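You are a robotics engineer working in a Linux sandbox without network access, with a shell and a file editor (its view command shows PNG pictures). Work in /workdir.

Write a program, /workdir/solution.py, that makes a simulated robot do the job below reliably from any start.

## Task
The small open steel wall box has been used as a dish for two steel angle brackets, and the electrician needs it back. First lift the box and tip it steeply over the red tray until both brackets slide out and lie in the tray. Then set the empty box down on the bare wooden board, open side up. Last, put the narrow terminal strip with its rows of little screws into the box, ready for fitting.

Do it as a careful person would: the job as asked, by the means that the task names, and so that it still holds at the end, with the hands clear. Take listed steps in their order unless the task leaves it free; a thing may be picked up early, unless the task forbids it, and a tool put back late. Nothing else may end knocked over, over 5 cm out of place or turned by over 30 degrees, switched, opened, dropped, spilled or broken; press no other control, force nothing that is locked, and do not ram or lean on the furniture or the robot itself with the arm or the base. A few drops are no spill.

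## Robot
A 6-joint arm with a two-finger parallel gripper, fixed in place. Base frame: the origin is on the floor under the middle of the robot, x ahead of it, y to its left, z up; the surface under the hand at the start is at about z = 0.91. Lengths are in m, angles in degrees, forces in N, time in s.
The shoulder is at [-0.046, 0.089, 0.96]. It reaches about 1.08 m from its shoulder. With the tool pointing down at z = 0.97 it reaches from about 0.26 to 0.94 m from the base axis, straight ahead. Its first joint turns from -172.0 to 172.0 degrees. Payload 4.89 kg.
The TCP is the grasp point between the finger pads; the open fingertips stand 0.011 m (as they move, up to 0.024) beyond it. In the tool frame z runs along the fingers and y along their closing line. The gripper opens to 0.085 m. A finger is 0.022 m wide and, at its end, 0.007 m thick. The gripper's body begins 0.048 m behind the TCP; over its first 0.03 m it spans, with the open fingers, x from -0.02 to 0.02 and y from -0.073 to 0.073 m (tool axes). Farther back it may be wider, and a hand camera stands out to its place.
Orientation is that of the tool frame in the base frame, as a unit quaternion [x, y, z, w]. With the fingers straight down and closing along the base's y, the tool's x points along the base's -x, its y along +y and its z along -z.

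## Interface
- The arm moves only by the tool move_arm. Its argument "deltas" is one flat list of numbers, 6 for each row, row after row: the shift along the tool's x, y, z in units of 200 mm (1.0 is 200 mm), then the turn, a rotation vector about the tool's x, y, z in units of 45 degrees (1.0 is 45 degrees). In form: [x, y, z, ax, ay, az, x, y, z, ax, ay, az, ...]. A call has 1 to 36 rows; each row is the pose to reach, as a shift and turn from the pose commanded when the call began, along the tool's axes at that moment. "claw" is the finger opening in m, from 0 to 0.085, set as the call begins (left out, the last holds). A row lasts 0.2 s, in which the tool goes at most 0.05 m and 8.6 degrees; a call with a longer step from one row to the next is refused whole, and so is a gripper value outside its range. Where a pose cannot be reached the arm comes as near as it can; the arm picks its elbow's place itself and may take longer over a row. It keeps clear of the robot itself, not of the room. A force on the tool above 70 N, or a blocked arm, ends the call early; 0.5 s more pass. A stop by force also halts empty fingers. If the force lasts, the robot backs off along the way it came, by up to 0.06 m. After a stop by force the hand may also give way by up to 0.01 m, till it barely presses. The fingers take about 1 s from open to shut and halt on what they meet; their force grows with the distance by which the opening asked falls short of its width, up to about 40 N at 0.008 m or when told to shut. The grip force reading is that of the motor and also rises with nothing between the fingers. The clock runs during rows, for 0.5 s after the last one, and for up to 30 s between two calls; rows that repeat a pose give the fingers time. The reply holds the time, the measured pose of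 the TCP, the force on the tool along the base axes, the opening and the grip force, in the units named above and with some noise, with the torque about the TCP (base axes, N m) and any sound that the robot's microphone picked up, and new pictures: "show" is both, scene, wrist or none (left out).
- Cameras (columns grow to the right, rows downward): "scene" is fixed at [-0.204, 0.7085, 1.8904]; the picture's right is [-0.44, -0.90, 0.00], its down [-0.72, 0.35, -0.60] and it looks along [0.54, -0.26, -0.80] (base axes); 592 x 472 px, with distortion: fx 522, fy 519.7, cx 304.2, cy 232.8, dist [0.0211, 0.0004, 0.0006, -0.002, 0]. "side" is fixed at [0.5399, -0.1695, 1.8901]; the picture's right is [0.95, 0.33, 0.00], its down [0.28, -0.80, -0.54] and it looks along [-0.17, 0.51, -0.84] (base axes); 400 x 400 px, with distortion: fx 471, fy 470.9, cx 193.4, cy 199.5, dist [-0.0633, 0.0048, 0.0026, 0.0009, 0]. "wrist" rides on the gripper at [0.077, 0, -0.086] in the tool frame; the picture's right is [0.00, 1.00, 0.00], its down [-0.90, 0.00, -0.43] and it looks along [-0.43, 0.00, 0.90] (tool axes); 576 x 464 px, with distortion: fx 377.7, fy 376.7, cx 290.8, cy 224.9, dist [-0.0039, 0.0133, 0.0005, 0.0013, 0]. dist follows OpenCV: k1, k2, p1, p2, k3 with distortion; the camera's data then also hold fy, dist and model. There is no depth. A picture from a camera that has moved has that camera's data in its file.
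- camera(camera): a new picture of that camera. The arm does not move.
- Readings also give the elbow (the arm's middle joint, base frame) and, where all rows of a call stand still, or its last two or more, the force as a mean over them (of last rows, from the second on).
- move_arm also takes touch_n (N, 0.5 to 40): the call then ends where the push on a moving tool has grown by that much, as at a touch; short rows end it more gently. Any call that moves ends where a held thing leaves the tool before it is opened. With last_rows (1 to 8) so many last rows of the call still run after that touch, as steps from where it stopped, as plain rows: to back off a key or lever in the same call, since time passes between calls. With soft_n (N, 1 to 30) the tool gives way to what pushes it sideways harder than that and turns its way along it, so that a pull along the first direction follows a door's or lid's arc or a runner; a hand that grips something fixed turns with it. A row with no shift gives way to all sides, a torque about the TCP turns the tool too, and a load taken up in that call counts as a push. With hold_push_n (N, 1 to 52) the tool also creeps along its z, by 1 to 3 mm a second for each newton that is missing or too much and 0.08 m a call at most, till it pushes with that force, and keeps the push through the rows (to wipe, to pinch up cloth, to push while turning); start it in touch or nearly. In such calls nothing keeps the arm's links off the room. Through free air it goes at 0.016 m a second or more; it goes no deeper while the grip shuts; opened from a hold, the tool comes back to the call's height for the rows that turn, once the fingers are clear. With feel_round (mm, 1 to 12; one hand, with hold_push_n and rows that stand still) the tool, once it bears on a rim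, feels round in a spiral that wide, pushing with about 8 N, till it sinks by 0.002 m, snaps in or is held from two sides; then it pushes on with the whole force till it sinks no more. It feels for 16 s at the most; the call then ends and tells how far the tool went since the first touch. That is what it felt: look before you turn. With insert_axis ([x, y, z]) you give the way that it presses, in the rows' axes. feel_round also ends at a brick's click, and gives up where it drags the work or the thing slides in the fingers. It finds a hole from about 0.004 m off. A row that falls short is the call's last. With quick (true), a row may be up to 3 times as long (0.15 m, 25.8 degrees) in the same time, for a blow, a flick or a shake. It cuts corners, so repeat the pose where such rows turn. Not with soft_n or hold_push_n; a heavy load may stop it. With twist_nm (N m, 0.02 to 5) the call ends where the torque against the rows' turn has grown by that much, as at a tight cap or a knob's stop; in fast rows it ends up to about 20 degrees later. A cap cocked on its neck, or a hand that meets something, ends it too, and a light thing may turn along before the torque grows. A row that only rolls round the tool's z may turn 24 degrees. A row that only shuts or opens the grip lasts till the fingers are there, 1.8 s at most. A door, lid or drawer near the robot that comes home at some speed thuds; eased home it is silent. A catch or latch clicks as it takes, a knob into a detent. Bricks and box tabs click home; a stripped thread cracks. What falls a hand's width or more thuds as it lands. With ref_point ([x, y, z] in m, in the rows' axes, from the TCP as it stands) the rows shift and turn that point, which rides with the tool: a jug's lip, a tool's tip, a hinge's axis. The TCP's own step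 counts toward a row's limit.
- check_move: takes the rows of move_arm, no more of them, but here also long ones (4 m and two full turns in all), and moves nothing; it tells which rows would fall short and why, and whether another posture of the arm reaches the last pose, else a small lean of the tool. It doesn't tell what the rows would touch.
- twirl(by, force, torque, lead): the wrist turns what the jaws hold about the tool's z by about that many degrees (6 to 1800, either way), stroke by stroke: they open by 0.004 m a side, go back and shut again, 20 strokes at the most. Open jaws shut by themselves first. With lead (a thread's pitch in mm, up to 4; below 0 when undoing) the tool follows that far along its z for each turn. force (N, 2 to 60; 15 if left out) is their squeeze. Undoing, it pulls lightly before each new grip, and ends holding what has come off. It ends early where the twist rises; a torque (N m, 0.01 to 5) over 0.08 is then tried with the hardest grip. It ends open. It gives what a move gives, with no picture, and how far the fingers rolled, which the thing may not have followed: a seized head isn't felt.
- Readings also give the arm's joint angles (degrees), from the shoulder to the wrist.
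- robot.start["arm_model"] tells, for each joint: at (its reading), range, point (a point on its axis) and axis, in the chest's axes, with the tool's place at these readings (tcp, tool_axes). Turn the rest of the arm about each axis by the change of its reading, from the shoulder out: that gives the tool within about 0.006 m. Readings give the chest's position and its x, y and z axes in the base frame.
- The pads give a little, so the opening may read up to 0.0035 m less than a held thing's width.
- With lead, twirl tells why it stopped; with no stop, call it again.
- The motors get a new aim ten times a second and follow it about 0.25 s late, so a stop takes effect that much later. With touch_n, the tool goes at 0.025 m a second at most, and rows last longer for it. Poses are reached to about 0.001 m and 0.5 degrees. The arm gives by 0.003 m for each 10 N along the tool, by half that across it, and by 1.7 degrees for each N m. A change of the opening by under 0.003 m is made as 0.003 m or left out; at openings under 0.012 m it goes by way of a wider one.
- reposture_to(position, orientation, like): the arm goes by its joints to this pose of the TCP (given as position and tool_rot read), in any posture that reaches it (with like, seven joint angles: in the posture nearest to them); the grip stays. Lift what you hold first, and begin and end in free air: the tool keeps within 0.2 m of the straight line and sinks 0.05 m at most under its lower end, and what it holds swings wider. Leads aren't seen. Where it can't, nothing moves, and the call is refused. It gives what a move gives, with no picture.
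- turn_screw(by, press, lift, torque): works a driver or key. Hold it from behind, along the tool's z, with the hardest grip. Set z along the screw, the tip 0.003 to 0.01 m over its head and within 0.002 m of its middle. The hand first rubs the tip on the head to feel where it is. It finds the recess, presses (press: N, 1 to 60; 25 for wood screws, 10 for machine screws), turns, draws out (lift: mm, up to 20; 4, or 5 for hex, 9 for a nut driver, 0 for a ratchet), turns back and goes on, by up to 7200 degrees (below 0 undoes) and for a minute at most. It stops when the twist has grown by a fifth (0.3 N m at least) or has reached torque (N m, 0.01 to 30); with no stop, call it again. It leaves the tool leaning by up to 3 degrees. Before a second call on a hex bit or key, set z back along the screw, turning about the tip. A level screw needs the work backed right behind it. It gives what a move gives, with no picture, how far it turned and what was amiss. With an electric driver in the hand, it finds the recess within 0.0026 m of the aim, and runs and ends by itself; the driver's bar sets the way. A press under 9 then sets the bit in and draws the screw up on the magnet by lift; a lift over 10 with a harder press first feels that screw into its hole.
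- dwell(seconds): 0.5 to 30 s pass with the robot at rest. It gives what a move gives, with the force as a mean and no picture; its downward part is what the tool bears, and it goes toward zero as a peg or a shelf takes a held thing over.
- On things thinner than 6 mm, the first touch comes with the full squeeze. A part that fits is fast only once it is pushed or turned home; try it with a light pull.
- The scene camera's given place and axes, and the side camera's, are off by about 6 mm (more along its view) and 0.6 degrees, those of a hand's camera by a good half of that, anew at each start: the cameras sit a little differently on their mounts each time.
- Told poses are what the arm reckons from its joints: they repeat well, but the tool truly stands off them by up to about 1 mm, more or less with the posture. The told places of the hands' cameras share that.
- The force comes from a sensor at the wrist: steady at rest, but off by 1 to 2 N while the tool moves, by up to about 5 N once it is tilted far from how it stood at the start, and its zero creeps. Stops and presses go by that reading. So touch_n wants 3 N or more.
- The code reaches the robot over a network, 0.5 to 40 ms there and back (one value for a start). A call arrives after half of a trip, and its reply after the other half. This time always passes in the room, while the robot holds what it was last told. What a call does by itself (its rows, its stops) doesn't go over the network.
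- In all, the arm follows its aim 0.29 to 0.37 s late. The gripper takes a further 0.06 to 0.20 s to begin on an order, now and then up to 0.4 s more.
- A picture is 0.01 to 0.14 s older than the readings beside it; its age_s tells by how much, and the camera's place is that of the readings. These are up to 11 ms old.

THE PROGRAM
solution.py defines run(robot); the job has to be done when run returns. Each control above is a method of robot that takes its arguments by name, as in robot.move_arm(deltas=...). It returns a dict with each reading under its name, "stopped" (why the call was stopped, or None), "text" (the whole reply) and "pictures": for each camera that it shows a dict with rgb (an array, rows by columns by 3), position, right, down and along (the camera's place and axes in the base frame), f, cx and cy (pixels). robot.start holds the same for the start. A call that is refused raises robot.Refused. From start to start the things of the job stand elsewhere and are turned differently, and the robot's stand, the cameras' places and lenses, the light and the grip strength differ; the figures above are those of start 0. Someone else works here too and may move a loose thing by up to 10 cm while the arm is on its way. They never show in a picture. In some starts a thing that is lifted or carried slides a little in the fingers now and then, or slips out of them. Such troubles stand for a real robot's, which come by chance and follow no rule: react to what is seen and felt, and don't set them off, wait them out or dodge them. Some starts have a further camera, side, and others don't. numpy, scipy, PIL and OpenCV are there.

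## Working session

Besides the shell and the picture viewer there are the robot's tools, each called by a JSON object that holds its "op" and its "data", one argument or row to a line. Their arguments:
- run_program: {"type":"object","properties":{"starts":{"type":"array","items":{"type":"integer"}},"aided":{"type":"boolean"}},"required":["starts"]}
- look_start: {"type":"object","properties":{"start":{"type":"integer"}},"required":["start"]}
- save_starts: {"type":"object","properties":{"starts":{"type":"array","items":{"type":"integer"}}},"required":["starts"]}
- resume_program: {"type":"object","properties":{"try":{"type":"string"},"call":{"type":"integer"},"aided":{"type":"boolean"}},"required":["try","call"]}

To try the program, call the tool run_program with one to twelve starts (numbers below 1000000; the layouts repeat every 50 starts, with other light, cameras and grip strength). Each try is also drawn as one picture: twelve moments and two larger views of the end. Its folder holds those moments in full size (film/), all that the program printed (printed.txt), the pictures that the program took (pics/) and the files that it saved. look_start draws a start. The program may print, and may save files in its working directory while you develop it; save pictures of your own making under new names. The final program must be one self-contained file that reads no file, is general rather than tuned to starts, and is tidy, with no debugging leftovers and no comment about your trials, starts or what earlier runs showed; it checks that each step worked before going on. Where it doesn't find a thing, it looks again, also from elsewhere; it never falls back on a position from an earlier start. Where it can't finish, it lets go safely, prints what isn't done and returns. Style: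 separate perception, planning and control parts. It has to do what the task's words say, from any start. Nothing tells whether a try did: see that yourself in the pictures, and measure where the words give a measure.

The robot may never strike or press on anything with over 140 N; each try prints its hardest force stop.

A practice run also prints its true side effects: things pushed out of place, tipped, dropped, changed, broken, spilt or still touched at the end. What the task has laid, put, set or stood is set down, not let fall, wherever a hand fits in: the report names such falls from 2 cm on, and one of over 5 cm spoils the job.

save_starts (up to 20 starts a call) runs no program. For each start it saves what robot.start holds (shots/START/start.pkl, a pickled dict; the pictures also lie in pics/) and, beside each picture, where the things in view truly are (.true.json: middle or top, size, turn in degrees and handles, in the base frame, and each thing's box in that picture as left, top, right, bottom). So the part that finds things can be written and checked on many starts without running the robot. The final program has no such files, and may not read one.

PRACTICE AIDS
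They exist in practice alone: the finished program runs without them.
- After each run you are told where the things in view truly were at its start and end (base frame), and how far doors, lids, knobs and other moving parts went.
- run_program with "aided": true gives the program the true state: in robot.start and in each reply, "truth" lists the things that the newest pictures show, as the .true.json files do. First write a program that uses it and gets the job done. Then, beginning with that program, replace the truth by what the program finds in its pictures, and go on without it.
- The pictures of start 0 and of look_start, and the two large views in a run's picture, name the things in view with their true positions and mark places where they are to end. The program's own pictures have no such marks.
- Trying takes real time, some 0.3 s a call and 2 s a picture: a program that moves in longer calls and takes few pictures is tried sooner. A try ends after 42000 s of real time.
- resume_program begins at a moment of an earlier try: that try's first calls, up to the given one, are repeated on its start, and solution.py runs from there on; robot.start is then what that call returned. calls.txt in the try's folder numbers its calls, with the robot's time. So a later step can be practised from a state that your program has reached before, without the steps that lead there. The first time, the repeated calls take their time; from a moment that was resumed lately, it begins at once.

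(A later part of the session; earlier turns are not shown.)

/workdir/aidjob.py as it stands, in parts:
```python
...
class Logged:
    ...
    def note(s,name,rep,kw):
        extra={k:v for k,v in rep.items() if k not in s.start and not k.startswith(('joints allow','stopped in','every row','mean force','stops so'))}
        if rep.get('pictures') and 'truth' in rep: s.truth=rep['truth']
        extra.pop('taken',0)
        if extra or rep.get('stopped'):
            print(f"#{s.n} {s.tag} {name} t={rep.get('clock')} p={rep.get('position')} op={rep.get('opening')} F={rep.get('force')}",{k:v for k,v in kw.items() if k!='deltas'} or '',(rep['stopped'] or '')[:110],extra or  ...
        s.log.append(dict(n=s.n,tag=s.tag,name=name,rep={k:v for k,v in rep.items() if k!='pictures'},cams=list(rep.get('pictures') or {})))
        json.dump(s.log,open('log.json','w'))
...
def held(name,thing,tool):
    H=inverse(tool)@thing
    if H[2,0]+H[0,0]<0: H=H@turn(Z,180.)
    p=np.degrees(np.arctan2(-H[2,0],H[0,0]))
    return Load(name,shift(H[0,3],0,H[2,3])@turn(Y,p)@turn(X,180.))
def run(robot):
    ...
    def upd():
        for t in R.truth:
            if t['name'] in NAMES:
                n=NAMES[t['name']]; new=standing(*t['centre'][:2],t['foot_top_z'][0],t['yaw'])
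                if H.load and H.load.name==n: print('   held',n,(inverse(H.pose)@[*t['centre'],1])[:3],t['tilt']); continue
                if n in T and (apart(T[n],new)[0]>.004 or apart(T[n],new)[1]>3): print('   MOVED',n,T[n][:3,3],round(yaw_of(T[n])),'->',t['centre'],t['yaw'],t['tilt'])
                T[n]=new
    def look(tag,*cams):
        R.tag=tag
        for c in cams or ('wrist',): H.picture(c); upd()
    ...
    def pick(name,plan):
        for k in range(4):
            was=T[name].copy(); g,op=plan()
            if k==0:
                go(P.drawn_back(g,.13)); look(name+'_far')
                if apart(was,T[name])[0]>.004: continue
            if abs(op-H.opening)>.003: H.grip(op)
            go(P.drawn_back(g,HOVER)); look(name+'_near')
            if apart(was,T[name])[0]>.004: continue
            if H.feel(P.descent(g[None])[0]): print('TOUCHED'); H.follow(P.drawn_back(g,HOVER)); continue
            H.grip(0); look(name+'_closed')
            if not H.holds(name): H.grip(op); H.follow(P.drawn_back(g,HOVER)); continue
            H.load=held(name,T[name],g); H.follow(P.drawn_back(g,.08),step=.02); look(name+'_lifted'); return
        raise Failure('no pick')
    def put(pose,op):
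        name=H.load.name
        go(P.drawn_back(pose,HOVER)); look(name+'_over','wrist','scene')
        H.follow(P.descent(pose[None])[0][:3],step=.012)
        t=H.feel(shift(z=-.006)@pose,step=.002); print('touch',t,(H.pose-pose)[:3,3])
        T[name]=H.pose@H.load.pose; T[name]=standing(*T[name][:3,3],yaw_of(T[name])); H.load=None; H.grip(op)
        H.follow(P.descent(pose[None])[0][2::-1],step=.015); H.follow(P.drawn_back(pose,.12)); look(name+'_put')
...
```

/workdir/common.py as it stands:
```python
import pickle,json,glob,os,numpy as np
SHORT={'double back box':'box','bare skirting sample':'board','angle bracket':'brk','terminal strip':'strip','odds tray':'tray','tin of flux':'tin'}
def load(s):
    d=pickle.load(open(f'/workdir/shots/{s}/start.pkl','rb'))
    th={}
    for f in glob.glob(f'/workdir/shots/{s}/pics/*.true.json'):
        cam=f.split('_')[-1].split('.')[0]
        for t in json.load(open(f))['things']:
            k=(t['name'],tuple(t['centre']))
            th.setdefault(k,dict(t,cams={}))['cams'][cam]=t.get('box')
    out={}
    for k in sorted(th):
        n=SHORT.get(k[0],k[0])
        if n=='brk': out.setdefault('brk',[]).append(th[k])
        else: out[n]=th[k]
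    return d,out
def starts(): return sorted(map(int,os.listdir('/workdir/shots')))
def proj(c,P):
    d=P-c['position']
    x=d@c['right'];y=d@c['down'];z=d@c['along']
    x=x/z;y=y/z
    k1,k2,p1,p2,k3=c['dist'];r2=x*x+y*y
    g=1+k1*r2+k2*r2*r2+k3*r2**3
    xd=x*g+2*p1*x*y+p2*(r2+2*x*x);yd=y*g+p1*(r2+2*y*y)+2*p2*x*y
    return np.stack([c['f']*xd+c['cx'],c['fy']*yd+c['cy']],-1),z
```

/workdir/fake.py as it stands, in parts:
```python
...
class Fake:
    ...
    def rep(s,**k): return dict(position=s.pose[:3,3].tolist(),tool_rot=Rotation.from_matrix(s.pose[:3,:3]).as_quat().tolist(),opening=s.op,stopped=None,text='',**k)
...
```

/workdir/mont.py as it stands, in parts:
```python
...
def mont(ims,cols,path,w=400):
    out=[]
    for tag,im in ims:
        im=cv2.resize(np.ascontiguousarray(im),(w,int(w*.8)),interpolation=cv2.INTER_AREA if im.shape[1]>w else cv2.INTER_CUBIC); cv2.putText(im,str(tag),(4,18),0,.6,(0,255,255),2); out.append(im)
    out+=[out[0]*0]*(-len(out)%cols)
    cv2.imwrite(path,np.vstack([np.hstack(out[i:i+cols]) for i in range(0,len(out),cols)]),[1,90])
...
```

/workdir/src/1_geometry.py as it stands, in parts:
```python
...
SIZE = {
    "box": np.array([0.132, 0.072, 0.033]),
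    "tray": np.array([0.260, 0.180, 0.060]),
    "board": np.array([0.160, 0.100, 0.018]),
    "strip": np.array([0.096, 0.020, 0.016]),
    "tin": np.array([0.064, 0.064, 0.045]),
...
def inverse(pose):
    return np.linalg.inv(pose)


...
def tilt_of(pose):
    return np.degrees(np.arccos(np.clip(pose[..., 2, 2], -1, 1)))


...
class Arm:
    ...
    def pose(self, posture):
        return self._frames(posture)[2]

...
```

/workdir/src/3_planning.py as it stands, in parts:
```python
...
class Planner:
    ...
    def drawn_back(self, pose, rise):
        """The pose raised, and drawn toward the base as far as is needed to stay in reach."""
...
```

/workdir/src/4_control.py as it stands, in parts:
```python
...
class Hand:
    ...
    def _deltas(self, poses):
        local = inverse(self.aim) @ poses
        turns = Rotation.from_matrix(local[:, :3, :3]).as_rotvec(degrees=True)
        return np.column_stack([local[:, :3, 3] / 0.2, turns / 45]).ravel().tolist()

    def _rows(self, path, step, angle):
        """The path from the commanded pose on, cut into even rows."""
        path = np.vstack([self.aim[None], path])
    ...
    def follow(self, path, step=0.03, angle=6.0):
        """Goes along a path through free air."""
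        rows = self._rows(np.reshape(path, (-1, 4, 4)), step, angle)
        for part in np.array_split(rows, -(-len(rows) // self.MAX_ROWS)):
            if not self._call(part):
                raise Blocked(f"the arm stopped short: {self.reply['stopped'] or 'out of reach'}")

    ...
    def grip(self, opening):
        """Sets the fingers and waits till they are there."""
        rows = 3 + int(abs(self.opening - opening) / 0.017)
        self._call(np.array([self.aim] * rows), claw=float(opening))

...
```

{"op": "run_program", "data": {
  "starts": [0,1,3],
  "aided": true
}}

```text
start 0: the program ran to its end; ended at 28 s after 25 calls; force stops 0; side effects: none; picture: runs/007_start0/film.png
truly, at the start (base frame, m): double back box middle [0.465, 0.437, 0.926], turned 45.0 degrees; odds tray middle [0.383, 0.734, 0.94], turned 122.0 degrees; angle bracket middle [0.444, 0.416, 0.934], turned 45.0 degrees; angle bracket middle [0.487, 0.458, 0.934], turned 45.0 degrees; bare skirting sample middle [0.591, 0.595, 0.919], turned -125.0 degrees; terminal strip middle [0.466, 0.124, 0.918], turned 137.0 degrees
truly, at the end (base frame, m): double back box middle [0.463, 0.435, 0.926], turned 45.0 degrees; odds tray middle [0.383, 0.734, 0.94], turned 122.0 degrees; angle bracket middle [0.438, 0.411, 0.934], turned 40.0 degrees; angle bracket middle [0.484, 0.457, 0.934], turned 45.0 degrees; bare skirting sample middle [0.591, 0.595, 0.919], turned -125.0 degrees; terminal strip middle [0.466, 0.124, 0.918], turned 137.0 degrees; tin of flux middle [0.699, 0.401, 0.932], turned 45.0 degrees; far middle drawer middle [0.391, 0.438, 0.598], slid to 0.0 (shut 0.0, open 0.42)
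truly, parts that move: far middle drawer slides from 0 (shut) to 420 (open) mm: 0 at the start, 0 to 0 on the way, 0 at the end
#21 box_closed move_arm t=26.6 p=[0.4435, 0.4161, 1.0128] op=0.0073 F=[1.1, 0.0, -2.0]  stopped in row 5: the held thing left the tool; the commanded pose is now the measured one 
FAILED box_closed Dropped('the box slipped out of the fingers')
[('double back box', [0.463, 0.435, 0.926], 45.0, 0), ('odds tray', [0.383, 0.734, 0.94], 122.0, 0), ('angle bracket', [0.438, 0.411, 0.934], 40.0, 0), ('angle bracket', [0.484, 0.457, 0.934], 45.0, 0), ('bare skirting sample', [0.591, 0.595, 0.919], -125.0, 0), ('terminal strip', [0.466, 0.124, 0.918], 137.0, 0), ('tin of flux', [0.699, 0.401, 0.932], 45.0, 0), ('far middle drawer', [0.391, 0.438, 0.598], None, None)]

start 1: the program ran to its end; ended at 17 s after 19 calls; force stops 0; side effects: none; picture: runs/007_start1/film.png
truly, at the start (base frame, m): double back box middle [0.58, 0.319, 0.926], turned 0.0 degrees; odds tray middle [0.729, 0.479, 0.94], turned -176.0 degrees; angle bracket middle [0.55, 0.319, 0.934], turned 0.0 degrees; angle bracket middle [0.61, 0.319, 0.934], turned 0.0 degrees; bare skirting sample middle [0.899, 0.105, 0.919], turned -91.0 degrees; terminal strip middle [0.579, 0.219, 0.918], turned 136.0 degrees; tin of flux middle [0.72, 0.129, 0.932], turned 0.0 degrees
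truly, at the end (base frame, m): double back box middle [0.58, 0.319, 0.926], turned 0.0 degrees; odds tray middle [0.729, 0.479, 0.94], turned -176.0 degrees; angle bracket middle [0.55, 0.319, 0.934], turned 0.0 degrees; angle bracket middle [0.61, 0.319, 0.934], turned 0.0 degrees; bare skirting sample middle [0.899, 0.105, 0.919], turned -91.0 degrees; terminal strip middle [0.579, 0.219, 0.918], turned 136.0 degrees; tin of flux middle [0.72, 0.129, 0.932], turned 0.0 degrees; far top drawer middle [0.687, 0.234, 0.759], slid to 0.0 (shut 0.0, open 0.42)
truly, parts that move: oven mode dial turns from 0 (shut) to 270 (open) degrees: 0 at the start, 0 to 0 on the way, 0 at the end; far top drawer slides from 0 (shut) to 420 (open) mm: 0 at the start, 0 to 0 on the way, 0 at the end
#12 see_strip check_move t=None p=None op=None F=None   {'would fall short': 'row 16, 17, 18, 19, 20, 21, 22, 23, 24, 25, 26, 27, 28, 29 (row 16: joint 6 at its end (1 is at the shoulder); short by 0.003 m and 166.0 degrees; another posture of the arm reaches the last pose)'}
#13 see_strip check_move t=None p=None op=None F=None   {'would fall short': 'row 16, 17, 18, 19, 20, 21, 22, 23, 24, 25, 26, 27, 28, 29 (row 16: joint 6 at its end (1 is at the shoulder); short by 0.004 m and 164.0 degrees; another posture of the arm reaches the last pose)'}
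#14 see_strip check_move t=None p=None op=None F=None   {'would fall short': 'row 17, 18, 19, 20, 21, 22, 23, 24, 25, 26, 27, 28, 29, 30, 31 (row 17: joint 6 at its end (1 is at the shoulder); short by 0.003 m and 164.0 degrees; another posture of the arm reaches the last pose)'}
#15 see_strip check_move t=None p=None op=None F=None   {'would fall short': 'row 17, 18, 19, 20, 21, 22, 23, 24, 25, 26, 27, 28, 29, 30, 31, 32 (row 17: joint 6 at its end (1 is at the shoulder); short by 0.003 m and 169.0 degrees; another posture of the arm reaches the last pose)'}
FAILED see_strip Failure('no route')
[('double back box', [0.58, 0.319, 0.926], 0.0, 0), ('odds tray', [0.729, 0.479, 0.94], -176.0, 0), ('angle bracket', [0.55, 0.319, 0.934], 0.0, 0), ('angle bracket', [0.61, 0.319, 0.934], 0.0, 0), ('bare skirting sample', [0.899, 0.105, 0.919], -91.0, 0), ('terminal strip', [0.579, 0.219, 0.918], 136.0, 0), ('tin of flux', [0.72, 0.129, 0.932], 0.0, 0), ('far top drawer', [0.687, 0.234, 0.759], None, None)]

start 3: the program ran to its end; ended at 71 s after 63 calls; force stops 0; side effects: none; picture: runs/007_start3/film.png
truly, at the start (base frame, m): double back box middle [0.483, 0.479, 0.926], turned 45.0 degrees; odds tray middle [0.291, 0.678, 0.94], turned 28.0 degrees; angle bracket middle [0.462, 0.457, 0.934], turned 45.0 degrees; angle bracket middle [0.504, 0.5, 0.934], turned 45.0 degrees; bare skirting sample middle [0.799, 0.737, 0.919], turned 130.0 degrees; terminal strip middle [0.675, 0.524, 0.918], turned -159.0 degrees
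truly, at the end (base frame, m): double back box middle [0.782, 0.723, 0.944], turned 95.0 degrees; odds tray middle [0.291, 0.676, 0.94], turned 28.0 degrees; angle bracket middle [0.262, 0.601, 0.934], turned 138.0 degrees; angle bracket middle [0.286, 0.663, 0.934], turned 159.0 degrees; bare skirting sample middle [0.799, 0.737, 0.919], turned 130.0 degrees; terminal strip middle [0.675, 0.524, 0.918], turned -159.0 degrees; tin of flux middle [0.716, 0.443, 0.932], turned 45.0 degrees; far top drawer middle [0.497, 0.615, 0.759], slid to 0.0 (shut 0.0, open 0.42)
truly, parts that move: oven mode dial turns from 0 (shut) to 270 (open) degrees: 0 at the start, 0 to 0 on the way, 0 at the end; far top drawer slides from 0 (shut) to 420 (open) mm: 0 at the start, 0 to 0 on the way, 0 at the end; far middle drawer slides from 0 (shut) to 420 (open) mm: 0 at the start, 0 to 0 on the way, 0 at the end
   held box [ 0.016 -0.001  0.028] 0
   held box [ 0.016 -0.     0.028] 0
   held box [ 0.016 -0.     0.028] 0
   held box [ 0.016 -0.     0.028] 0
   held box [0.016 0.001 0.027] 92
   held box [0.017 0.001 0.027] 118
   held box [0.017 0.001 0.027] 118
BRK 1.0 [([-0.093, 0.002, -0.032], 90), ([-0.026, -0.0, -0.032], 0)]
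   held box [ 0.016 -0.001  0.028] 0
   held box [ 0.016 -0.001  0.028] 0
   held box [ 0.013 -0.001  0.03 ] 9
   held box [ 0.014 -0.002  0.03 ] 9
   held box [ 0.015 -0.001  0.031] 4
   held box [ 0.015 -0.001  0.031] 4
#51 box_over move_arm t=64.6 p=[0.7857, 0.6907, 0.9543] op=0.0721 F=[0.4, 1.3, 2.6] {'touch_n': 4.0} stopped in row 10: the force on the tool changed by as much as was asked; the commanded pose now lies on the r 
touch True [-0.001 -0.002  0.002]
#56 box_put check_move t=None p=None op=None F=None   {'would fall short': 'row 16, 17, 18, 19, 20, 21, 22, 23, 24, 25, 26 (row 16: joint 6 at its end (1 is at the shoulder); short by 0.002 m and 124.0 degrees; another posture of the arm reaches the last pose)'}
#57 box_put check_move t=None p=None op=None F=None   {'would fall short': 'row 16, 17, 18, 19, 20, 21, 22, 23, 24, 25, 26 (row 16: joint 6 at its end (1 is at the shoulder); short by 0.002 m and 123.0 degrees; another posture of the arm reaches the last pose)'}
#58 box_put check_move t=None p=None op=None F=None   {'would fall short': 'row 16, 17, 18, 19, 20, 21, 22, 23, 24, 25, 26, 27 (row 16: joint 6 at its end (1 is at the shoulder); short by 0.002 m and 128.0 degrees; another posture of the arm reaches the last pose)'}
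#59 box_put check_move t=None p=None op=None F=None   {'would fall short': 'row 17, 18, 19, 20, 21, 22, 23, 24, 25, 26, 27, 28, 29 (row 17: joint 6 at its end (1 is at the shoulder); short by 0.002 m and 129.0 degrees; another posture of the arm reaches the last pose)'}
FAILED box_put Failure('no route')
[('double back box', [0.782, 0.723, 0.944], 95.0, 0), ('odds tray', [0.291, 0.676, 0.94], 28.0, 0), ('angle bracket', [0.262, 0.601, 0.934], 138.0, 90), ('angle bracket', [0.286, 0.663, 0.934], 159.0, 0), ('bare skirting sample', [0.799, 0.737, 0.919], 130.0, 0), ('terminal strip', [0.675, 0.524, 0.918], -159.0, 0), ('tin of flux', [0.716, 0.443, 0.932], 45.0, 0), ('far top drawer', [0.497, 0.615, 0.759], None, None)]
```

View /workdir/runs/007_start3/film.png

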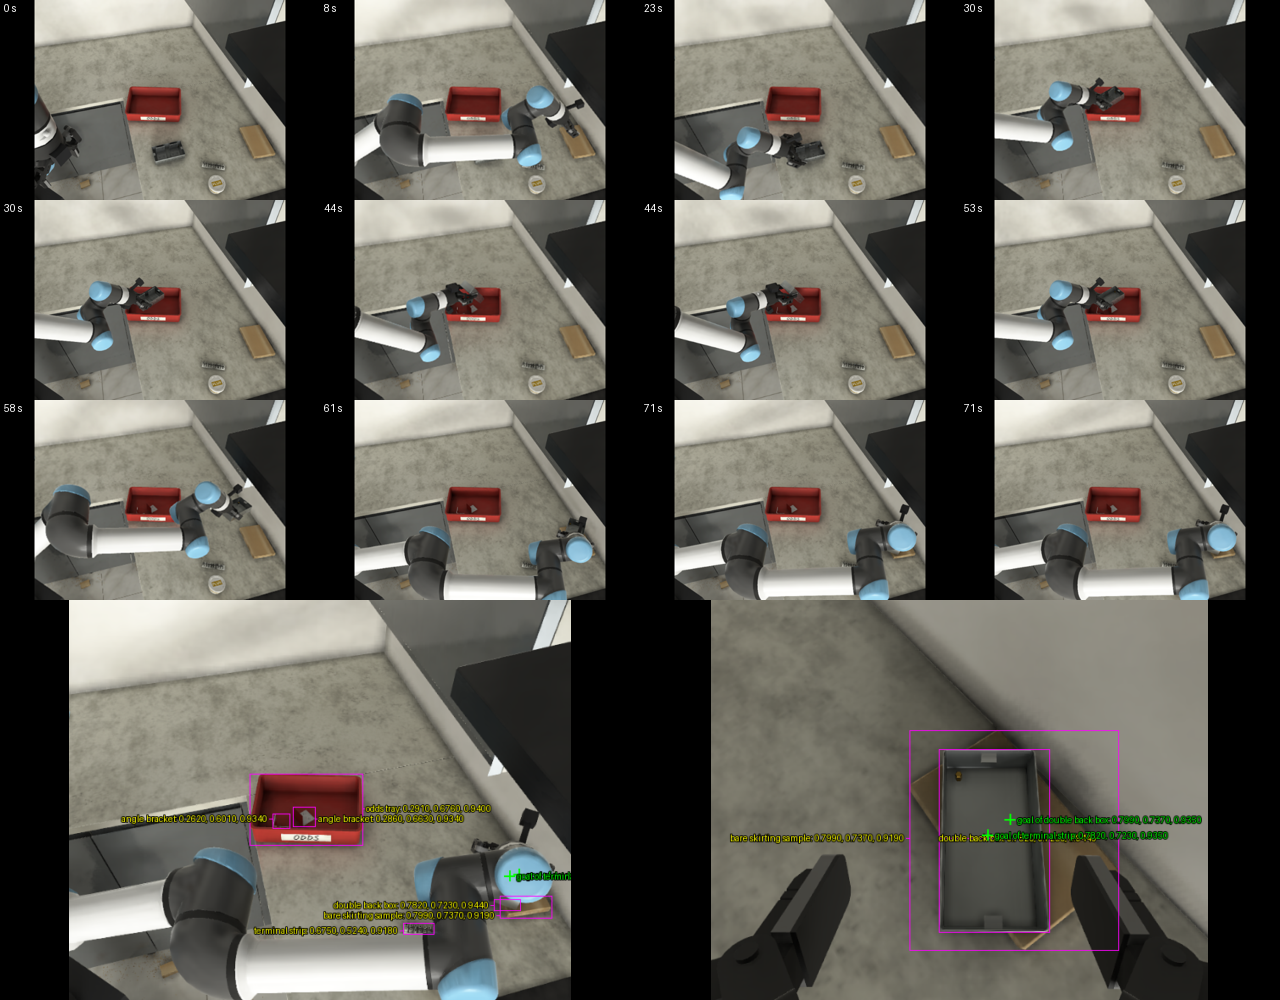

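```bash
cd /workdir && cat > rl.py <<'E'
"""load a logged run: list of dicts with tag, cam, picture, truth, pose"""
import json,glob,os,cv2,numpy as np
from scipy.spatial.transform import Rotation
from common import SHORT
def runlog(d):
    log=json.load(open(d+'/log.json')); files=sorted(glob.glob(d+'/pics/*.png')); out=[]; rep=log[0]['rep']
    queue={c:[f for f in files if f.endswith(c+'.png')] for c in('wrist','scene','side')}
    for e in log:
        if 'position' in e['rep']: rep=e['rep']
        for c in e['cams']:
            if not queue[c]: continue
            f=queue[c].pop(0); p=json.load(open(f[:-4]+'.json')); p={k:(np.array(v) if isinstance(v,list) else v) for k,v in p.items()}
            p['rgb']=cv2.imread(f)[:,:,::-1].copy(); pose=np.eye(4); pose[:3,3]=rep['position']; pose[:3,:3]=Rotation.from_quat(rep['tool_rot']).as_matrix()
            out.append(dict(tag=e['tag'],cam=c,pic=p,truth=e['rep'].get('truth'),pose=pose,opening=rep['opening'],n=e['n'],file=f))
    return out
if __name__=='__main__':
    import sys; from mont import mont
    L=[e for e in runlog(sys.argv[1]) if e['cam']==sys.argv[2]]
    mont([(f"{e['n']} {e['tag']}",e['pic']['rgb'][:,:,::-1]) for e in L],int(sys.argv[3]) if len(sys.argv)>3 else 5,'v/a.jpg',int(sys.argv[4]) if len(sys.argv)>4 else 380)
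E
ls runs/007_start3 runs/007_start3/pics; cat runs/007_start3/pics/001_wrist.json; python rl.py runs/007_start3 wrist
```

```text
runs/007_start3:
calls.txt
film
film.png
log.json
pics
printed.txt
solution.py

runs/007_start3/pics:
000_scene.json
000_scene.png
000_side.json
000_side.png
000_wrist.json
000_wrist.png
002_wrist.json
002_wrist.png
006_wrist.json
006_wrist.png
009_wrist.json
009_wrist.png
013_wrist.json
013_wrist.png
016_wrist.json
016_wrist.png
019_wrist.json
019_wrist.png
023_wrist.json
023_wrist.png
025_wrist.json
025_wrist.png
029_wrist.json
029_wrist.png
030_scene.json
030_scene.png
031_side.json
031_side.png
036_wrist.json
036_wrist.png
040_wrist.json
040_wrist.png
041_scene.json
041_scene.png
045_wrist.json
045_wrist.png
046_scene.json
046_scene.png
049_wrist.json
049_wrist.png
053_wrist.json
053_wrist.png
056_wrist.json
056_wrist.png
057_scene.json
057_scene.png
064_wrist.json
064_wrist.png
070_wrist.json
070_wrist.png
071_scene.json
071_scene.png
072_side.json
072_side.pngcat: runs/007_start3/pics/001_wrist.json: No such file or directory
```

View /workdir/v/a.jpg

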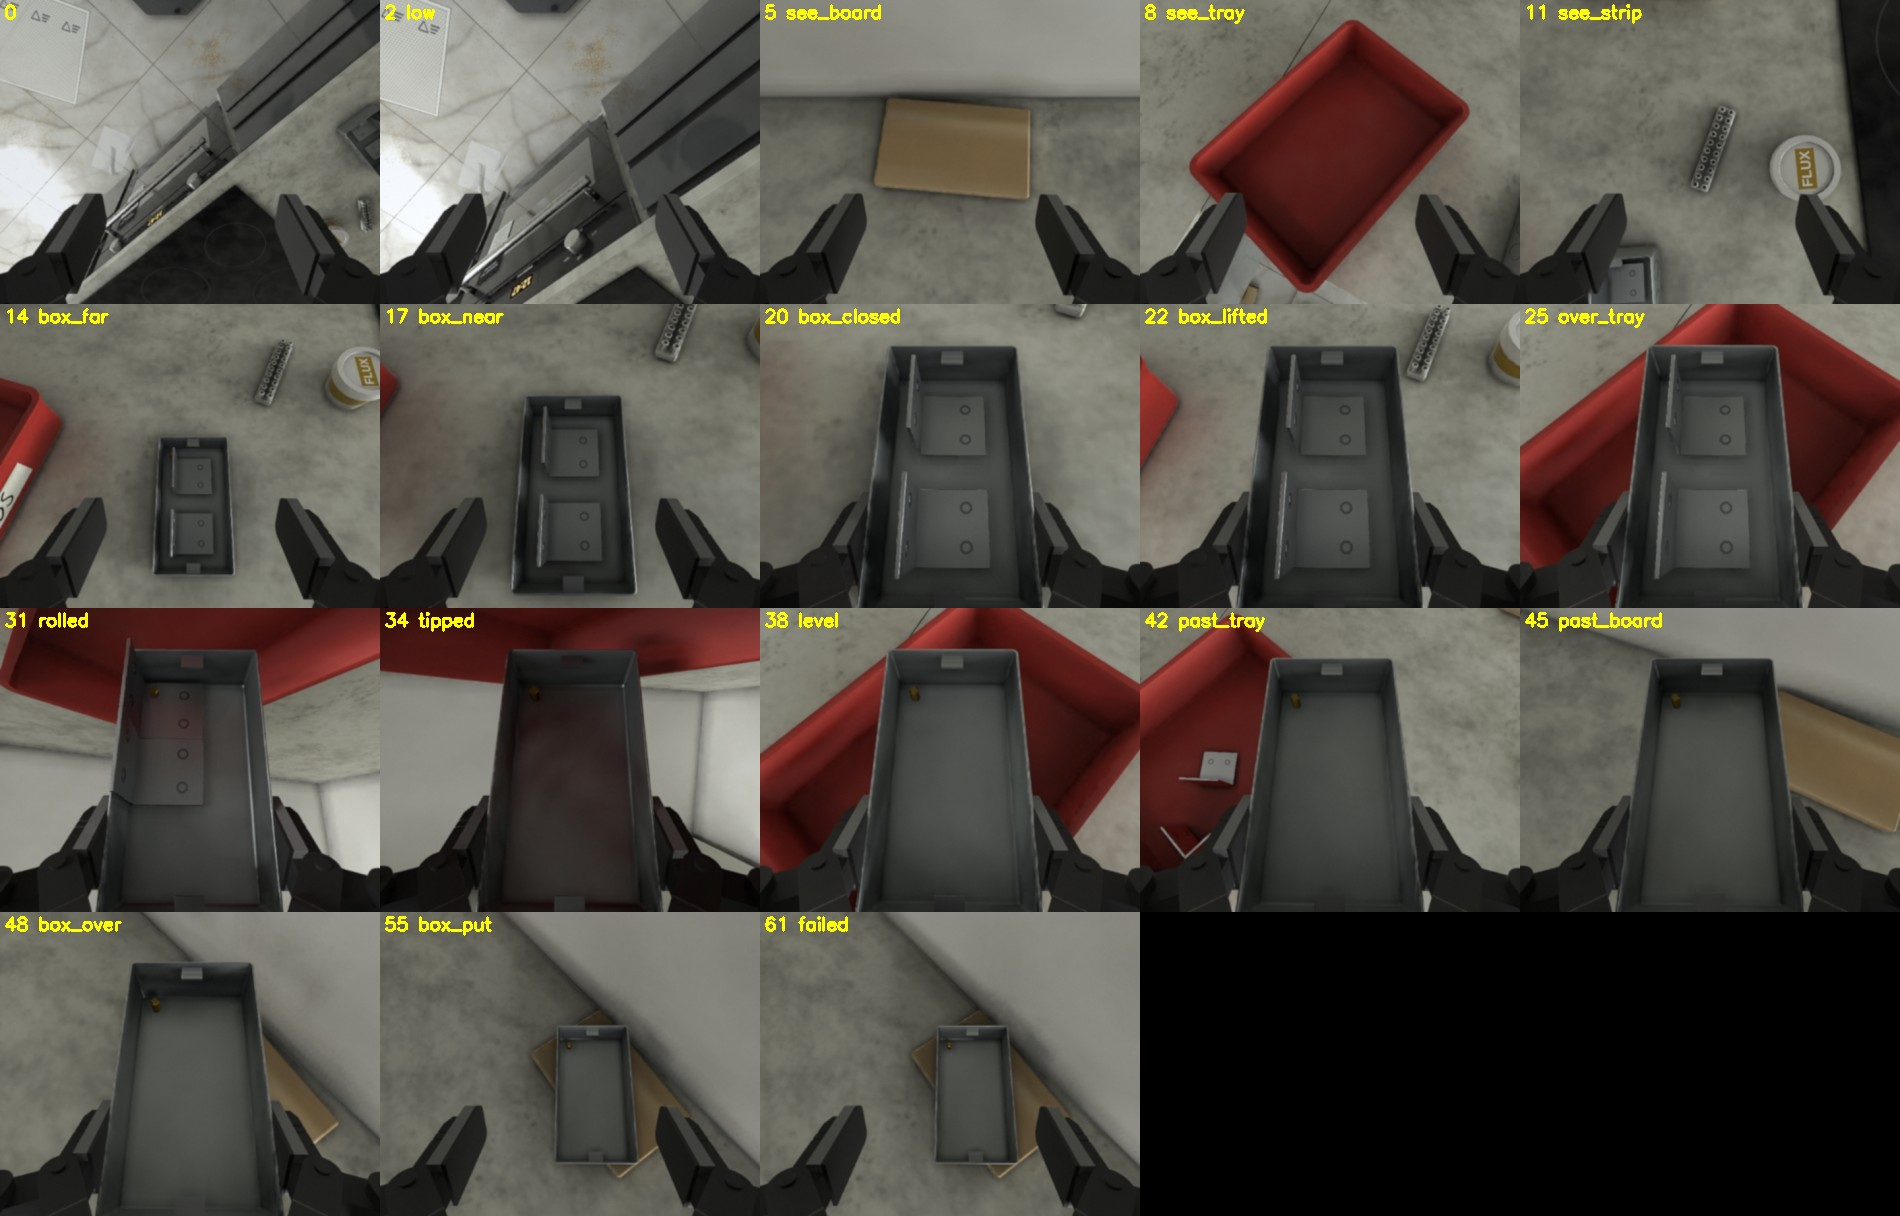

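```bash
cd /workdir && cat runs/007_start3/pics/002_wrist.json; sed -n 15,30p runs/007_start0/calls.txt | cut -c1-200; python - <<'E'
import json
for e in json.load(open('runs/007_start0/log.json'))[14:23]:
    r=e['rep']; print(e['n'],e['tag'],e['name'],r.get('clock'),r.get('position'),r.get('opening'),r.get('gripper_force'),r.get('force'),r.get('stopped'))
E
```

```text
{"position": [0.2898, 0.1263, 1.16], "right": [0.0015, 1.0, -0.0016], "down": [0.902, -0.0006, 0.4318], "along": [0.4318, -0.0021, -0.902], "f": 377.7, "cx": 290.8, "cy": 224.9, "fy": 376.7, "dist": [-0.0039, 0.0133, 0.0005, 0.0013, 0], "model": "radial", "age_s": 0.083}15 17.3 s check_move
16 18.6 s move_arm
17 18.6 s camera
18 21.9 s move_arm
19 24.8 s move_arm
20 24.8 s camera
21 26.6 s move_arm
22 28.1 s dwell
23 28.1 s camera
24 28.1 s camera
25 28.1 s camera
14 box_far camera None None None None None None
15 box_far check_move None None None None None None
16 box_far move_arm 18.6 [0.4434, 0.4153, 0.9843] 0.0851 0.0 [1.2, -0.1, -1.2] None
17 box_near camera None None None None None None
18 box_near move_arm 21.9 [0.4437, 0.4158, 0.934] 0.0851 0.1 [1.0, -0.5, -0.7] None
19 box_near move_arm 24.8 [0.4436, 0.4157, 0.934] 0.0719 38.7 [1.2, 0.2, -0.8] None
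20 box_closed camera None None None None None None
21 box_closed move_arm 26.6 [0.4435, 0.4161, 1.0128] 0.0073 1.9 [1.1, 0.0, -2.0] stopped in row 5: the held thing left the tool; the commanded pose is now the measured one
22 box_closed dwell 28.1 [0.4435, 0.4161, 1.0127] 0.0 31.9 [0.9, -0.1, -2.0] None
```

```bash
cd /workdir && python - <<'E'
s=open('src/4_control.py').read()
s=s.replace('''        turns = Rotation.from_matrix(local[:, :3, :3]).as_rotvec(degrees=True)
''','''        turns = Rotation.from_matrix(local[:, :3, :3]).as_rotvec(degrees=True)
        for i in range(1, len(turns)):  # carries on past half a turn instead of jumping back
            if np.linalg.norm(turns[i] - turns[i - 1]) > 180:
                turns[i] *= 1 - 360 / np.linalg.norm(turns[i])
''')
open('src/4_control.py','w').write(s)
s=open('aidjob.py').read()
s=s.replace("""            H.load=held(name,T[name],g); H.follow(P.drawn_back(g,.08),step=.02); look(name+'_lifted'); return
""","""            H.load=held(name,T[name],g)
            try: H.follow(P.drawn_back(g,.08),step=.02)
            except Dropped:
                print('DROP',name,H.pose[2,3]-g[2,3]); H.grip(op); look(name+'_dropped'); continue
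            look(name+'_lifted'); return
""")
s=s.replace("""if H.load and H.load.name==n: print('   held',n,(inverse(H.pose)@[*t['centre'],1])[:3],t['tilt']); continue""",
"""if H.load and H.load.name==n:
                    c=(inverse(H.pose@H.load.pose)@[*t['centre'],1])[:3]-[0,0,SIZE[n][2]/2]; dt=t['tilt']-tilt_of(H.pose@H.load.pose)
                    if np.abs(c).max()>.0022 or abs(dt)>2: print('   held',R.tag,n,c,round(dt))
                    continue""")
s=s.replace("""if extra or rep.get('stopped'):""","""if extra or rep.get('stopped') and 'as much' not in rep['stopped']:""")
s=s.replace("""print('   MOVED',n,""","""print('   MOVED',R.tag,n,""")
s=s.replace("""; print('touch',t,(H.pose-pose)[:3,3])""","""
        if not t or np.abs((H.pose-pose)[:3,3]).max()>.0025: print('touch',name,t,(H.pose-pose)[:3,3])""")
open('aidjob.py','w').write(s)
E
cat src/1_geometry.py src/3_planning.py src/4_control.py aidjob.py > solution.py && python fake.py '[1]'
```

```text
1 111s cpu 3.1 []
```

{"op": "run_program", "data": {
  "starts": [0,1,2,4,5,6,7,9],
  "aided": true
}}

```text
start 0: the program ran to its end; ended at 31 s after 28 calls; force stops 0; side effects: back box2 was dropped, not set down; picture: runs/008_start0/film.png
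truly, at the start (base frame, m): double back box middle [0.465, 0.437, 0.926], turned 45.0 degrees; odds tray middle [0.383, 0.734, 0.94], turned 122.0 degrees; angle bracket middle [0.444, 0.416, 0.934], turned 45.0 degrees; angle bracket middle [0.487, 0.458, 0.934], turned 45.0 degrees; bare skirting sample middle [0.591, 0.595, 0.919], turned -125.0 degrees; terminal strip middle [0.466, 0.124, 0.918], turned 137.0 degrees
truly, at the end (base frame, m): double back box middle [0.454, 0.554, 0.926], turned 57.0 degrees; odds tray middle [0.383, 0.735, 0.94], turned 122.0 degrees; angle bracket middle [0.446, 0.519, 0.934], turned 57.0 degrees; angle bracket middle [0.477, 0.565, 0.934], turned 57.0 degrees; bare skirting sample middle [0.592, 0.595, 0.919], turned -124.0 degrees; terminal strip middle [0.466, 0.124, 0.918], turned 137.0 degrees; tin of flux middle [0.699, 0.401, 0.932], turned 45.0 degrees
truly, parts that move: far middle drawer slides from 0 (shut) to 420 (open) mm: 0 at the start, 0 to 0 on the way, 0 at the end
#24 box_lifted move_arm t=29.8 p=[0.4196, 0.6281, 1.0351] op=0.0044 F=[0.5, -0.5, -0.8]  stopped in row 9: the held thing left the tool; the commanded pose is now the measured one 
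FAILED box_lifted Dropped('the box slipped out of the fingers')
   MOVED failed box [0.465 0.437 0.91 ] 45 -> [0.454, 0.554, 0.926] 57.0 0
[('double back box', [0.454, 0.554, 0.926], 57.0, 0), ('odds tray', [0.383, 0.735, 0.94], 122.0, 0), ('angle bracket', [0.446, 0.519, 0.934], 57.0, 0), ('angle bracket', [0.477, 0.565, 0.934], 57.0, 0), ('bare skirting sample', [0.592, 0.595, 0.919], -124.0, 0), ('terminal strip', [0.466, 0.124, 0.918], 137.0, 0), ('tin of flux', [0.699, 0.401, 0.932], 45.0, 0)]

start 1: the program ran to its end; ended at 126 s after 91 calls; force stops 0; side effects: none; picture: runs/008_start1/film.png
truly, at the start (base frame, m): double back box middle [0.58, 0.319, 0.926], turned 0.0 degrees; odds tray middle [0.729, 0.479, 0.94], turned -176.0 degrees; angle bracket middle [0.55, 0.319, 0.934], turned 0.0 degrees; angle bracket middle [0.61, 0.319, 0.934], turned 0.0 degrees; bare skirting sample middle [0.899, 0.105, 0.919], turned -91.0 degrees; terminal strip middle [0.579, 0.219, 0.918], turned 136.0 degrees; tin of flux middle [0.72, 0.129, 0.932], turned 0.0 degrees
truly, at the end (base frame, m): double back box middle [0.888, 0.104, 0.944], turned 70.0 degrees; odds tray middle [0.728, 0.479, 0.94], turned -176.0 degrees; angle bracket middle [0.639, 0.467, 0.934], turned -101.0 degrees; angle bracket middle [0.726, 0.427, 0.934], turned 9.0 degrees; bare skirting sample middle [0.899, 0.105, 0.919], turned -91.0 degrees; terminal strip middle [0.888, 0.104, 0.94], turned 70.0 degrees; tin of flux middle [0.72, 0.129, 0.932], turned 0.0 degrees; far top drawer middle [0.687, 0.234, 0.759], slid to 0.0 (shut 0.0, open 0.42)
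truly, parts that move: oven mode dial turns from 0 (shut) to 270 (open) degrees: 0 at the start, 0 to 0 on the way, 0 at the end; far top drawer slides from 0 (shut) to 420 (open) mm: 0 at the start, 0 to 0 on the way, 0 at the end; far middle drawer slides from 0 (shut) to 420 (open) mm: 0 at the start, 0 to 0 on the way, 0 at the end
BRK -1.0 [([-0.1, 0.009, -0.031], 90), ([-0.024, -0.05, -0.031], 90)]

start 2: the program crashed; ended at 2 s after 1 calls; force stops 0; side effects: none; picture: runs/008_start2/film.png
truly, at the start (base frame, m): double back box middle [0.45, 0.492, 0.926], turned 45.0 degrees; odds tray middle [0.494, 0.829, 0.94], turned 160.0 degrees; angle bracket middle [0.429, 0.471, 0.934], turned 45.0 degrees; angle bracket middle [0.471, 0.513, 0.934], turned 45.0 degrees; bare skirting sample middle [0.721, 0.664, 0.919], turned 26.0 degrees; terminal strip middle [0.568, 0.409, 0.918], turned -80.0 degrees
truly, at the end (base frame, m): double back box middle [0.45, 0.492, 0.926], turned 45.0 degrees; odds tray middle [0.494, 0.829, 0.94], turned 160.0 degrees; angle bracket middle [0.429, 0.471, 0.934], turned 45.0 degrees; angle bracket middle [0.471, 0.513, 0.934], turned 45.0 degrees; bare skirting sample middle [0.721, 0.664, 0.919], turned 26.0 degrees; terminal strip middle [0.568, 0.409, 0.918], turned -80.0 degrees
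#1  move_arm t=1.5 p=[0.2396, 0.3051, 1.2384] op=0.0851 F=[-0.3, -0.3, 0.7]   {'out of reach, approached as far as the arm can': "row 4 (row 4: the arm would meet the robot's body; short by 0.017 m and 0.0 degrees)"}
Traceback (most recent call last):
  File "solution.py", line 659, in run
    H.follow(shift(z=1.075-H.aim[2,3])@H.aim)
    ~~~~~~~~^^^^^^^^^^^^^^^^^^^^^^^^^^^^^^^^^
  File "solution.py", line 593, in follow
    raise Blocked(f"the arm stopped short: {self.reply['stopped'] or 'out of reach'}")
<run_path>.Blocked: the arm stopped short: out of reach

start 4: the program ran to its end; ended at 116 s after 90 calls; force stops 0; side effects: none; picture: runs/008_start4/film.png
truly, at the start (base frame, m): double back box middle [0.504, 0.616, 0.926], turned 45.0 degrees; odds tray middle [0.393, 0.918, 0.94], turned 80.0 degrees; angle bracket middle [0.482, 0.595, 0.934], turned 45.0 degrees; angle bracket middle [0.525, 0.638, 0.934], turned 45.0 degrees; bare skirting sample middle [0.726, 0.788, 0.919], turned 31.0 degrees; terminal strip middle [0.451, 0.428, 0.918], turned 101.0 degrees
truly, at the end (base frame, m): double back box middle [0.731, 0.792, 0.944], turned 31.0 degrees; odds tray middle [0.392, 0.917, 0.94], turned 80.0 degrees; angle bracket middle [0.434, 0.814, 0.934], turned 87.0 degrees; angle bracket middle [0.405, 0.857, 0.934], turned -38.0 degrees; bare skirting sample middle [0.726, 0.788, 0.919], turned 31.0 degrees; terminal strip middle [0.731, 0.792, 0.94], turned -149.0 degrees; far top drawer middle [0.497, 0.686, 0.759], slid to 0.0 (shut 0.0, open 0.42)
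truly, parts that move: far top drawer slides from 0 (shut) to 420 (open) mm: 0 at the start, 0 to 0 on the way, 0 at the end; oven mode dial turns from 0 (shut) to 270 (open) degrees: 0 at the start, 0 to 0 on the way, 0 at the end; far middle drawer slides from 0 (shut) to 420 (open) mm: 0 at the start, 0 to 0 on the way, 0 at the end
   held box_lifted box [-0.    -0.    -0.004] 3
   held over_tray box [ 0.    -0.    -0.004] 6
   held over_tray box [ 0.    -0.    -0.004] 6
   held over_tray box [ 0.    -0.    -0.004] 6
   held rolled box [ 0.    -0.    -0.005] 6
   held tipped box [ 0.002 -0.001 -0.003] 2
   held tipped box [ 0.002 -0.001 -0.003] 2
BRK 1.0 [([-0.093, -0.074, -0.032], 0), ([-0.063, -0.032, -0.032], 90)]
   held level box [ 0.006  0.    -0.005] 4
   held level box [ 0.006  0.    -0.005] 4
   held past_tray box [ 0.006  0.001 -0.005] 4
   held past_board box [ 0.005  0.    -0.005] 4
   held box_over box [ 0.006  0.001 -0.007] 6
   held box_over box [ 0.006  0.001 -0.007] 6
touch box True [-0.     0.     0.004]
   MOVED box_put box [0.726 0.788 0.932] 31 -> [0.731, 0.792, 0.944] 31.0 0
   held over_box strip [ 0.001  0.    -0.003] 8
   held strip_over strip [ 0.001  0.001 -0.003] 8
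   held strip_over strip [ 0.001  0.001 -0.003] 8
   MOVED strip_put strip [0.731 0.791 0.933] 31 -> [0.731, 0.792, 0.94] -149.0 0

start 5: the program ran to its end; ended at 111 s after 89 calls; force stops 0; side effects: none; picture: runs/008_start5/film.png
truly, at the start (base frame, m): double back box middle [0.54, 0.493, 0.926], turned 45.0 degrees; odds tray middle [0.352, 0.743, 0.94], turned -40.0 degrees; angle bracket middle [0.518, 0.472, 0.934], turned 45.0 degrees; angle bracket middle [0.561, 0.514, 0.934], turned 45.0 degrees; bare skirting sample middle [0.705, 0.647, 0.919], turned -65.0 degrees; terminal strip middle [0.644, 0.415, 0.918], turned 44.0 degrees
truly, at the end (base frame, m): double back box middle [0.696, 0.64, 0.944], turned 95.0 degrees; odds tray middle [0.351, 0.74, 0.94], turned -41.0 degrees; angle bracket middle [0.4, 0.667, 0.934], turned -68.0 degrees; angle bracket middle [0.396, 0.754, 0.934], turned -128.0 degrees; bare skirting sample middle [0.705, 0.647, 0.919], turned -65.0 degrees; terminal strip middle [0.697, 0.64, 0.94], turned 95.0 degrees; far top drawer middle [0.533, 0.651, 0.759], slid to 0.0 (shut 0.0, open 0.42)
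truly, parts that move: oven mode dial turns from 0 (shut) to 270 (open) degrees: 0 at the start, 0 to 0 on the way, 0 at the end; far top drawer slides from 0 (shut) to 420 (open) mm: 0 at the start, 0 to 0 on the way, 0 at the end; far middle drawer slides from 0 (shut) to 420 (open) mm: 0 at the start, 0 to 0 on the way, 0 at the end
BRK 1.0 [([-0.129, -0.013, -0.032], 0), ([-0.047, -0.044, -0.032], 0)]
   held level box [ 0.003  0.    -0.002] 1
   held level box [ 0.003  0.    -0.002] 1
   held past_tray box [ 0.003 -0.    -0.002] 1
   held past_board box [ 0.003 -0.    -0.002] 1
   held box_over box [ 0.004  0.    -0.002] 1
   held box_over box [ 0.004  0.    -0.002] 1
touch box True [-0.001 -0.001  0.009]
   MOVED box_put box [0.696 0.638 0.937] 95 -> [0.696, 0.64, 0.944] 95.0 0
   held over_box strip [-0.     0.    -0.003] 0
   held strip_over strip [-0.    -0.    -0.003] 0
   held strip_over strip [-0.    -0.    -0.003] 0
touch strip True [0.001 0.    0.004]

start 6: the program ran to its end; ended at 122 s after 90 calls; force stops 0; side effects: none; picture: runs/008_start6/film.png
truly, at the start (base frame, m): double back box middle [0.62, -0.365, 0.926], turned -45.0 degrees; odds tray middle [0.745, -0.078, 0.94], turned -82.0 degrees; angle bracket middle [0.599, -0.344, 0.934], turned -45.0 degrees; angle bracket middle [0.642, -0.387, 0.934], turned -45.0 degrees; bare skirting sample middle [0.884, -0.476, 0.919], turned -34.0 degrees; terminal strip middle [0.409, -0.382, 0.918], turned -97.0 degrees
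truly, at the end (base frame, m): double back box middle [0.882, -0.476, 0.944], turned -28.0 degrees; odds tray middle [0.744, -0.077, 0.94], turned -82.0 degrees; angle bracket middle [0.67, 0.015, 0.934], turned -158.0 degrees; angle bracket middle [0.702, -0.048, 0.934], turned -140.0 degrees; bare skirting sample middle [0.884, -0.476, 0.919], turned -34.0 degrees; terminal strip middle [0.883, -0.476, 0.94], turned 152.0 degrees; far top drawer middle [0.651, -0.32, 0.759], slid to 0.0 (shut 0.0, open 0.42)
truly, parts that move: oven mode dial turns from 0 (shut) to 270 (open) degrees: 0 at the start, 0 to 0 on the way, 0 at the end; far top drawer slides from 0 (shut) to 420 (open) mm: 0 at the start, 0 to 0 on the way, 0 at the end; far middle drawer slides from 0 (shut) to 420 (open) mm: 0 at the start, 0 to 0 on the way, 0 at the end
   held box_lifted box [-0.001  0.    -0.004] 3
   held over_tray box [-0.001  0.001 -0.004] 5
   held over_tray box [-0.001  0.001 -0.004] 5
   held over_tray box [-0.001  0.001 -0.004] 5
   held rolled box [-0.001  0.    -0.003] 5
#32 rolled move_arm t=43.7 p=[0.7352, -0.0716, 1.0558] op=0.0724 F=[2.6, -0.3, -5.6]   {'heard': 'thud'}
   held tipped box [-0.     0.    -0.003] 5
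   held tipped box [-0.     0.    -0.003] 5
BRK -1.0 [([-0.141, 0.031, -0.032], 0), ([-0.078, -0.001, -0.032], 90)]
   held level box [-0.001  0.    -0.004] 5
   held level box [-0.001  0.    -0.004] 5
   held past_tray box [-0.001  0.001 -0.004] 6
   held past_board box [-0.001  0.001 -0.004] 5
   held box_over box [-0.001  0.001 -0.004] 5
   held box_over box [-0.001  0.001 -0.004] 5
   MOVED strip_put strip [ 0.883 -0.477  0.932] -28 -> [0.883, -0.476, 0.94] 152.0 0

start 7: the program ran to its end; ended at 106 s after 98 calls; force stops 0; side effects: none; picture: runs/008_start7/film.png
truly, at the start (base frame, m): double back box middle [0.486, 0.546, 0.926], turned 45.0 degrees; odds tray middle [0.226, 0.769, 0.94], turned 30.0 degrees; angle bracket middle [0.465, 0.525, 0.934], turned 45.0 degrees; angle bracket middle [0.507, 0.568, 0.934], turned 45.0 degrees; bare skirting sample middle [0.68, 0.749, 0.919], turned -130.0 degrees; terminal strip middle [0.623, 0.595, 0.918], turned 59.0 degrees
truly, at the end (base frame, m): double back box middle [0.685, 0.756, 0.944], turned 50.0 degrees; odds tray middle [0.224, 0.768, 0.94], turned 29.0 degrees; angle bracket middle [0.152, 0.684, 0.934], turned -60.0 degrees; angle bracket middle [0.278, 0.788, 0.934], turned 140.0 degrees; bare skirting sample middle [0.68, 0.749, 0.919], turned -130.0 degrees; terminal strip middle [0.684, 0.756, 0.94], turned 50.0 degrees; far top drawer middle [0.497, 0.686, 0.759], slid to 0.0 (shut 0.0, open 0.42)
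truly, parts that move: oven mode dial turns from 0 (shut) to 270 (open) degrees: 0 at the start, 0 to 0 on the way, 0 at the end; far top drawer slides from 0 (shut) to 420 (open) mm: 0 at the start, 0 to 0 on the way, 0 at the end; far middle drawer slides from 0 (shut) to 420 (open) mm: 0 at the start, 0 to 0 on the way, 0 at the end
#21 box_closed move_arm t=25.1 p=[0.4646, 0.5253, 1.0148] op=0.0512 F=[-1.2, 1.0, 1.6]  stopped in row 5: the held thing left the tool; the commanded pose is now the measured one 
DROP box 0.0806468806789169
   MOVED box_dropped box [0.486 0.547 0.91 ] 45 -> [0.47, 0.533, 0.926] 46.0 0
   held over_tray box [ 0.001  0.    -0.004] 4
   held over_tray box [ 0.001  0.    -0.004] 4
   held over_tray box [ 0.001  0.    -0.004] 4
   held rolled box [ 0.005 -0.    -0.007] 5
   held tipped box [ 0.008 -0.    -0.006] 3
   held tipped box [ 0.008 -0.    -0.006] 3
BRK 1.0 [([-0.124, 0.055, -0.032], 0), ([0.004, -0.046, -0.032], 90)]
   held level box [ 0.008  0.001 -0.006] 3
   held level box [ 0.008  0.001 -0.006] 3
   held past_tray box [ 0.007  0.    -0.006] 3
   held past_board box [ 0.008  0.001 -0.01 ] 7
   held box_over box [ 0.007  0.    -0.012] 10
   held box_over box [ 0.007  0.    -0.012] 10
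touch box True [ 0.    -0.     0.007]
   MOVED box_put box [0.68  0.749 0.935] 50 -> [0.685, 0.756, 0.944] 50.0 0
   held over_box strip [-0.001  0.    -0.002] 1
   held strip_over strip [-0.001  0.001 -0.006] 4
   held strip_over strip [-0.001  0.001 -0.006] 4
touch strip True [0.    0.    0.007]
   MOVED strip_put strip [0.685 0.756 0.938] 50 -> [0.684, 0.756, 0.94] 50.0 0

start 9: the program crashed; ended at 2 s after 1 calls; force stops 0; side effects: none; picture: runs/008_start9/film.png
truly, at the start (base frame, m): double back box middle [0.532, 0.501, 0.926], turned 45.0 degrees; odds tray middle [0.528, 0.905, 0.94], turned -138.0 degrees; angle bracket middle [0.511, 0.479, 0.934], turned 45.0 degrees; angle bracket middle [0.553, 0.522, 0.934], turned 45.0 degrees; bare skirting sample middle [0.748, 0.773, 0.919], turned 153.0 degrees; terminal strip middle [0.566, 0.443, 0.918], turned 46.0 degrees
truly, at the end (base frame, m): double back box middle [0.532, 0.501, 0.926], turned 45.0 degrees; odds tray middle [0.528, 0.905, 0.94], turned -138.0 degrees; angle bracket middle [0.511, 0.479, 0.934], turned 45.0 degrees; angle bracket middle [0.553, 0.522, 0.934], turned 45.0 degrees; bare skirting sample middle [0.748, 0.773, 0.919], turned 153.0 degrees; terminal strip middle [0.566, 0.443, 0.918], turned 46.0 degrees
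#1  move_arm t=1.9 p=[0.2539, 0.2939, 1.1832] op=0.0853 F=[0.0, -0.6, 1.3]   {'out of reach, approached as far as the arm can': "row 6 (row 6: the arm would meet the robot's body; short by 0.028 m and 0.0 degrees)"}
Traceback (most recent call last):
  File "solution.py", line 659, in run
    H.follow(shift(z=1.075-H.aim[2,3])@H.aim)
    ~~~~~~~~^^^^^^^^^^^^^^^^^^^^^^^^^^^^^^^^^
  File "solution.py", line 593, in follow
    raise Blocked(f"the arm stopped short: {self.reply['stopped'] or 'out of reach'}")
<run_path>.Blocked: the arm stopped short: out of reach
```

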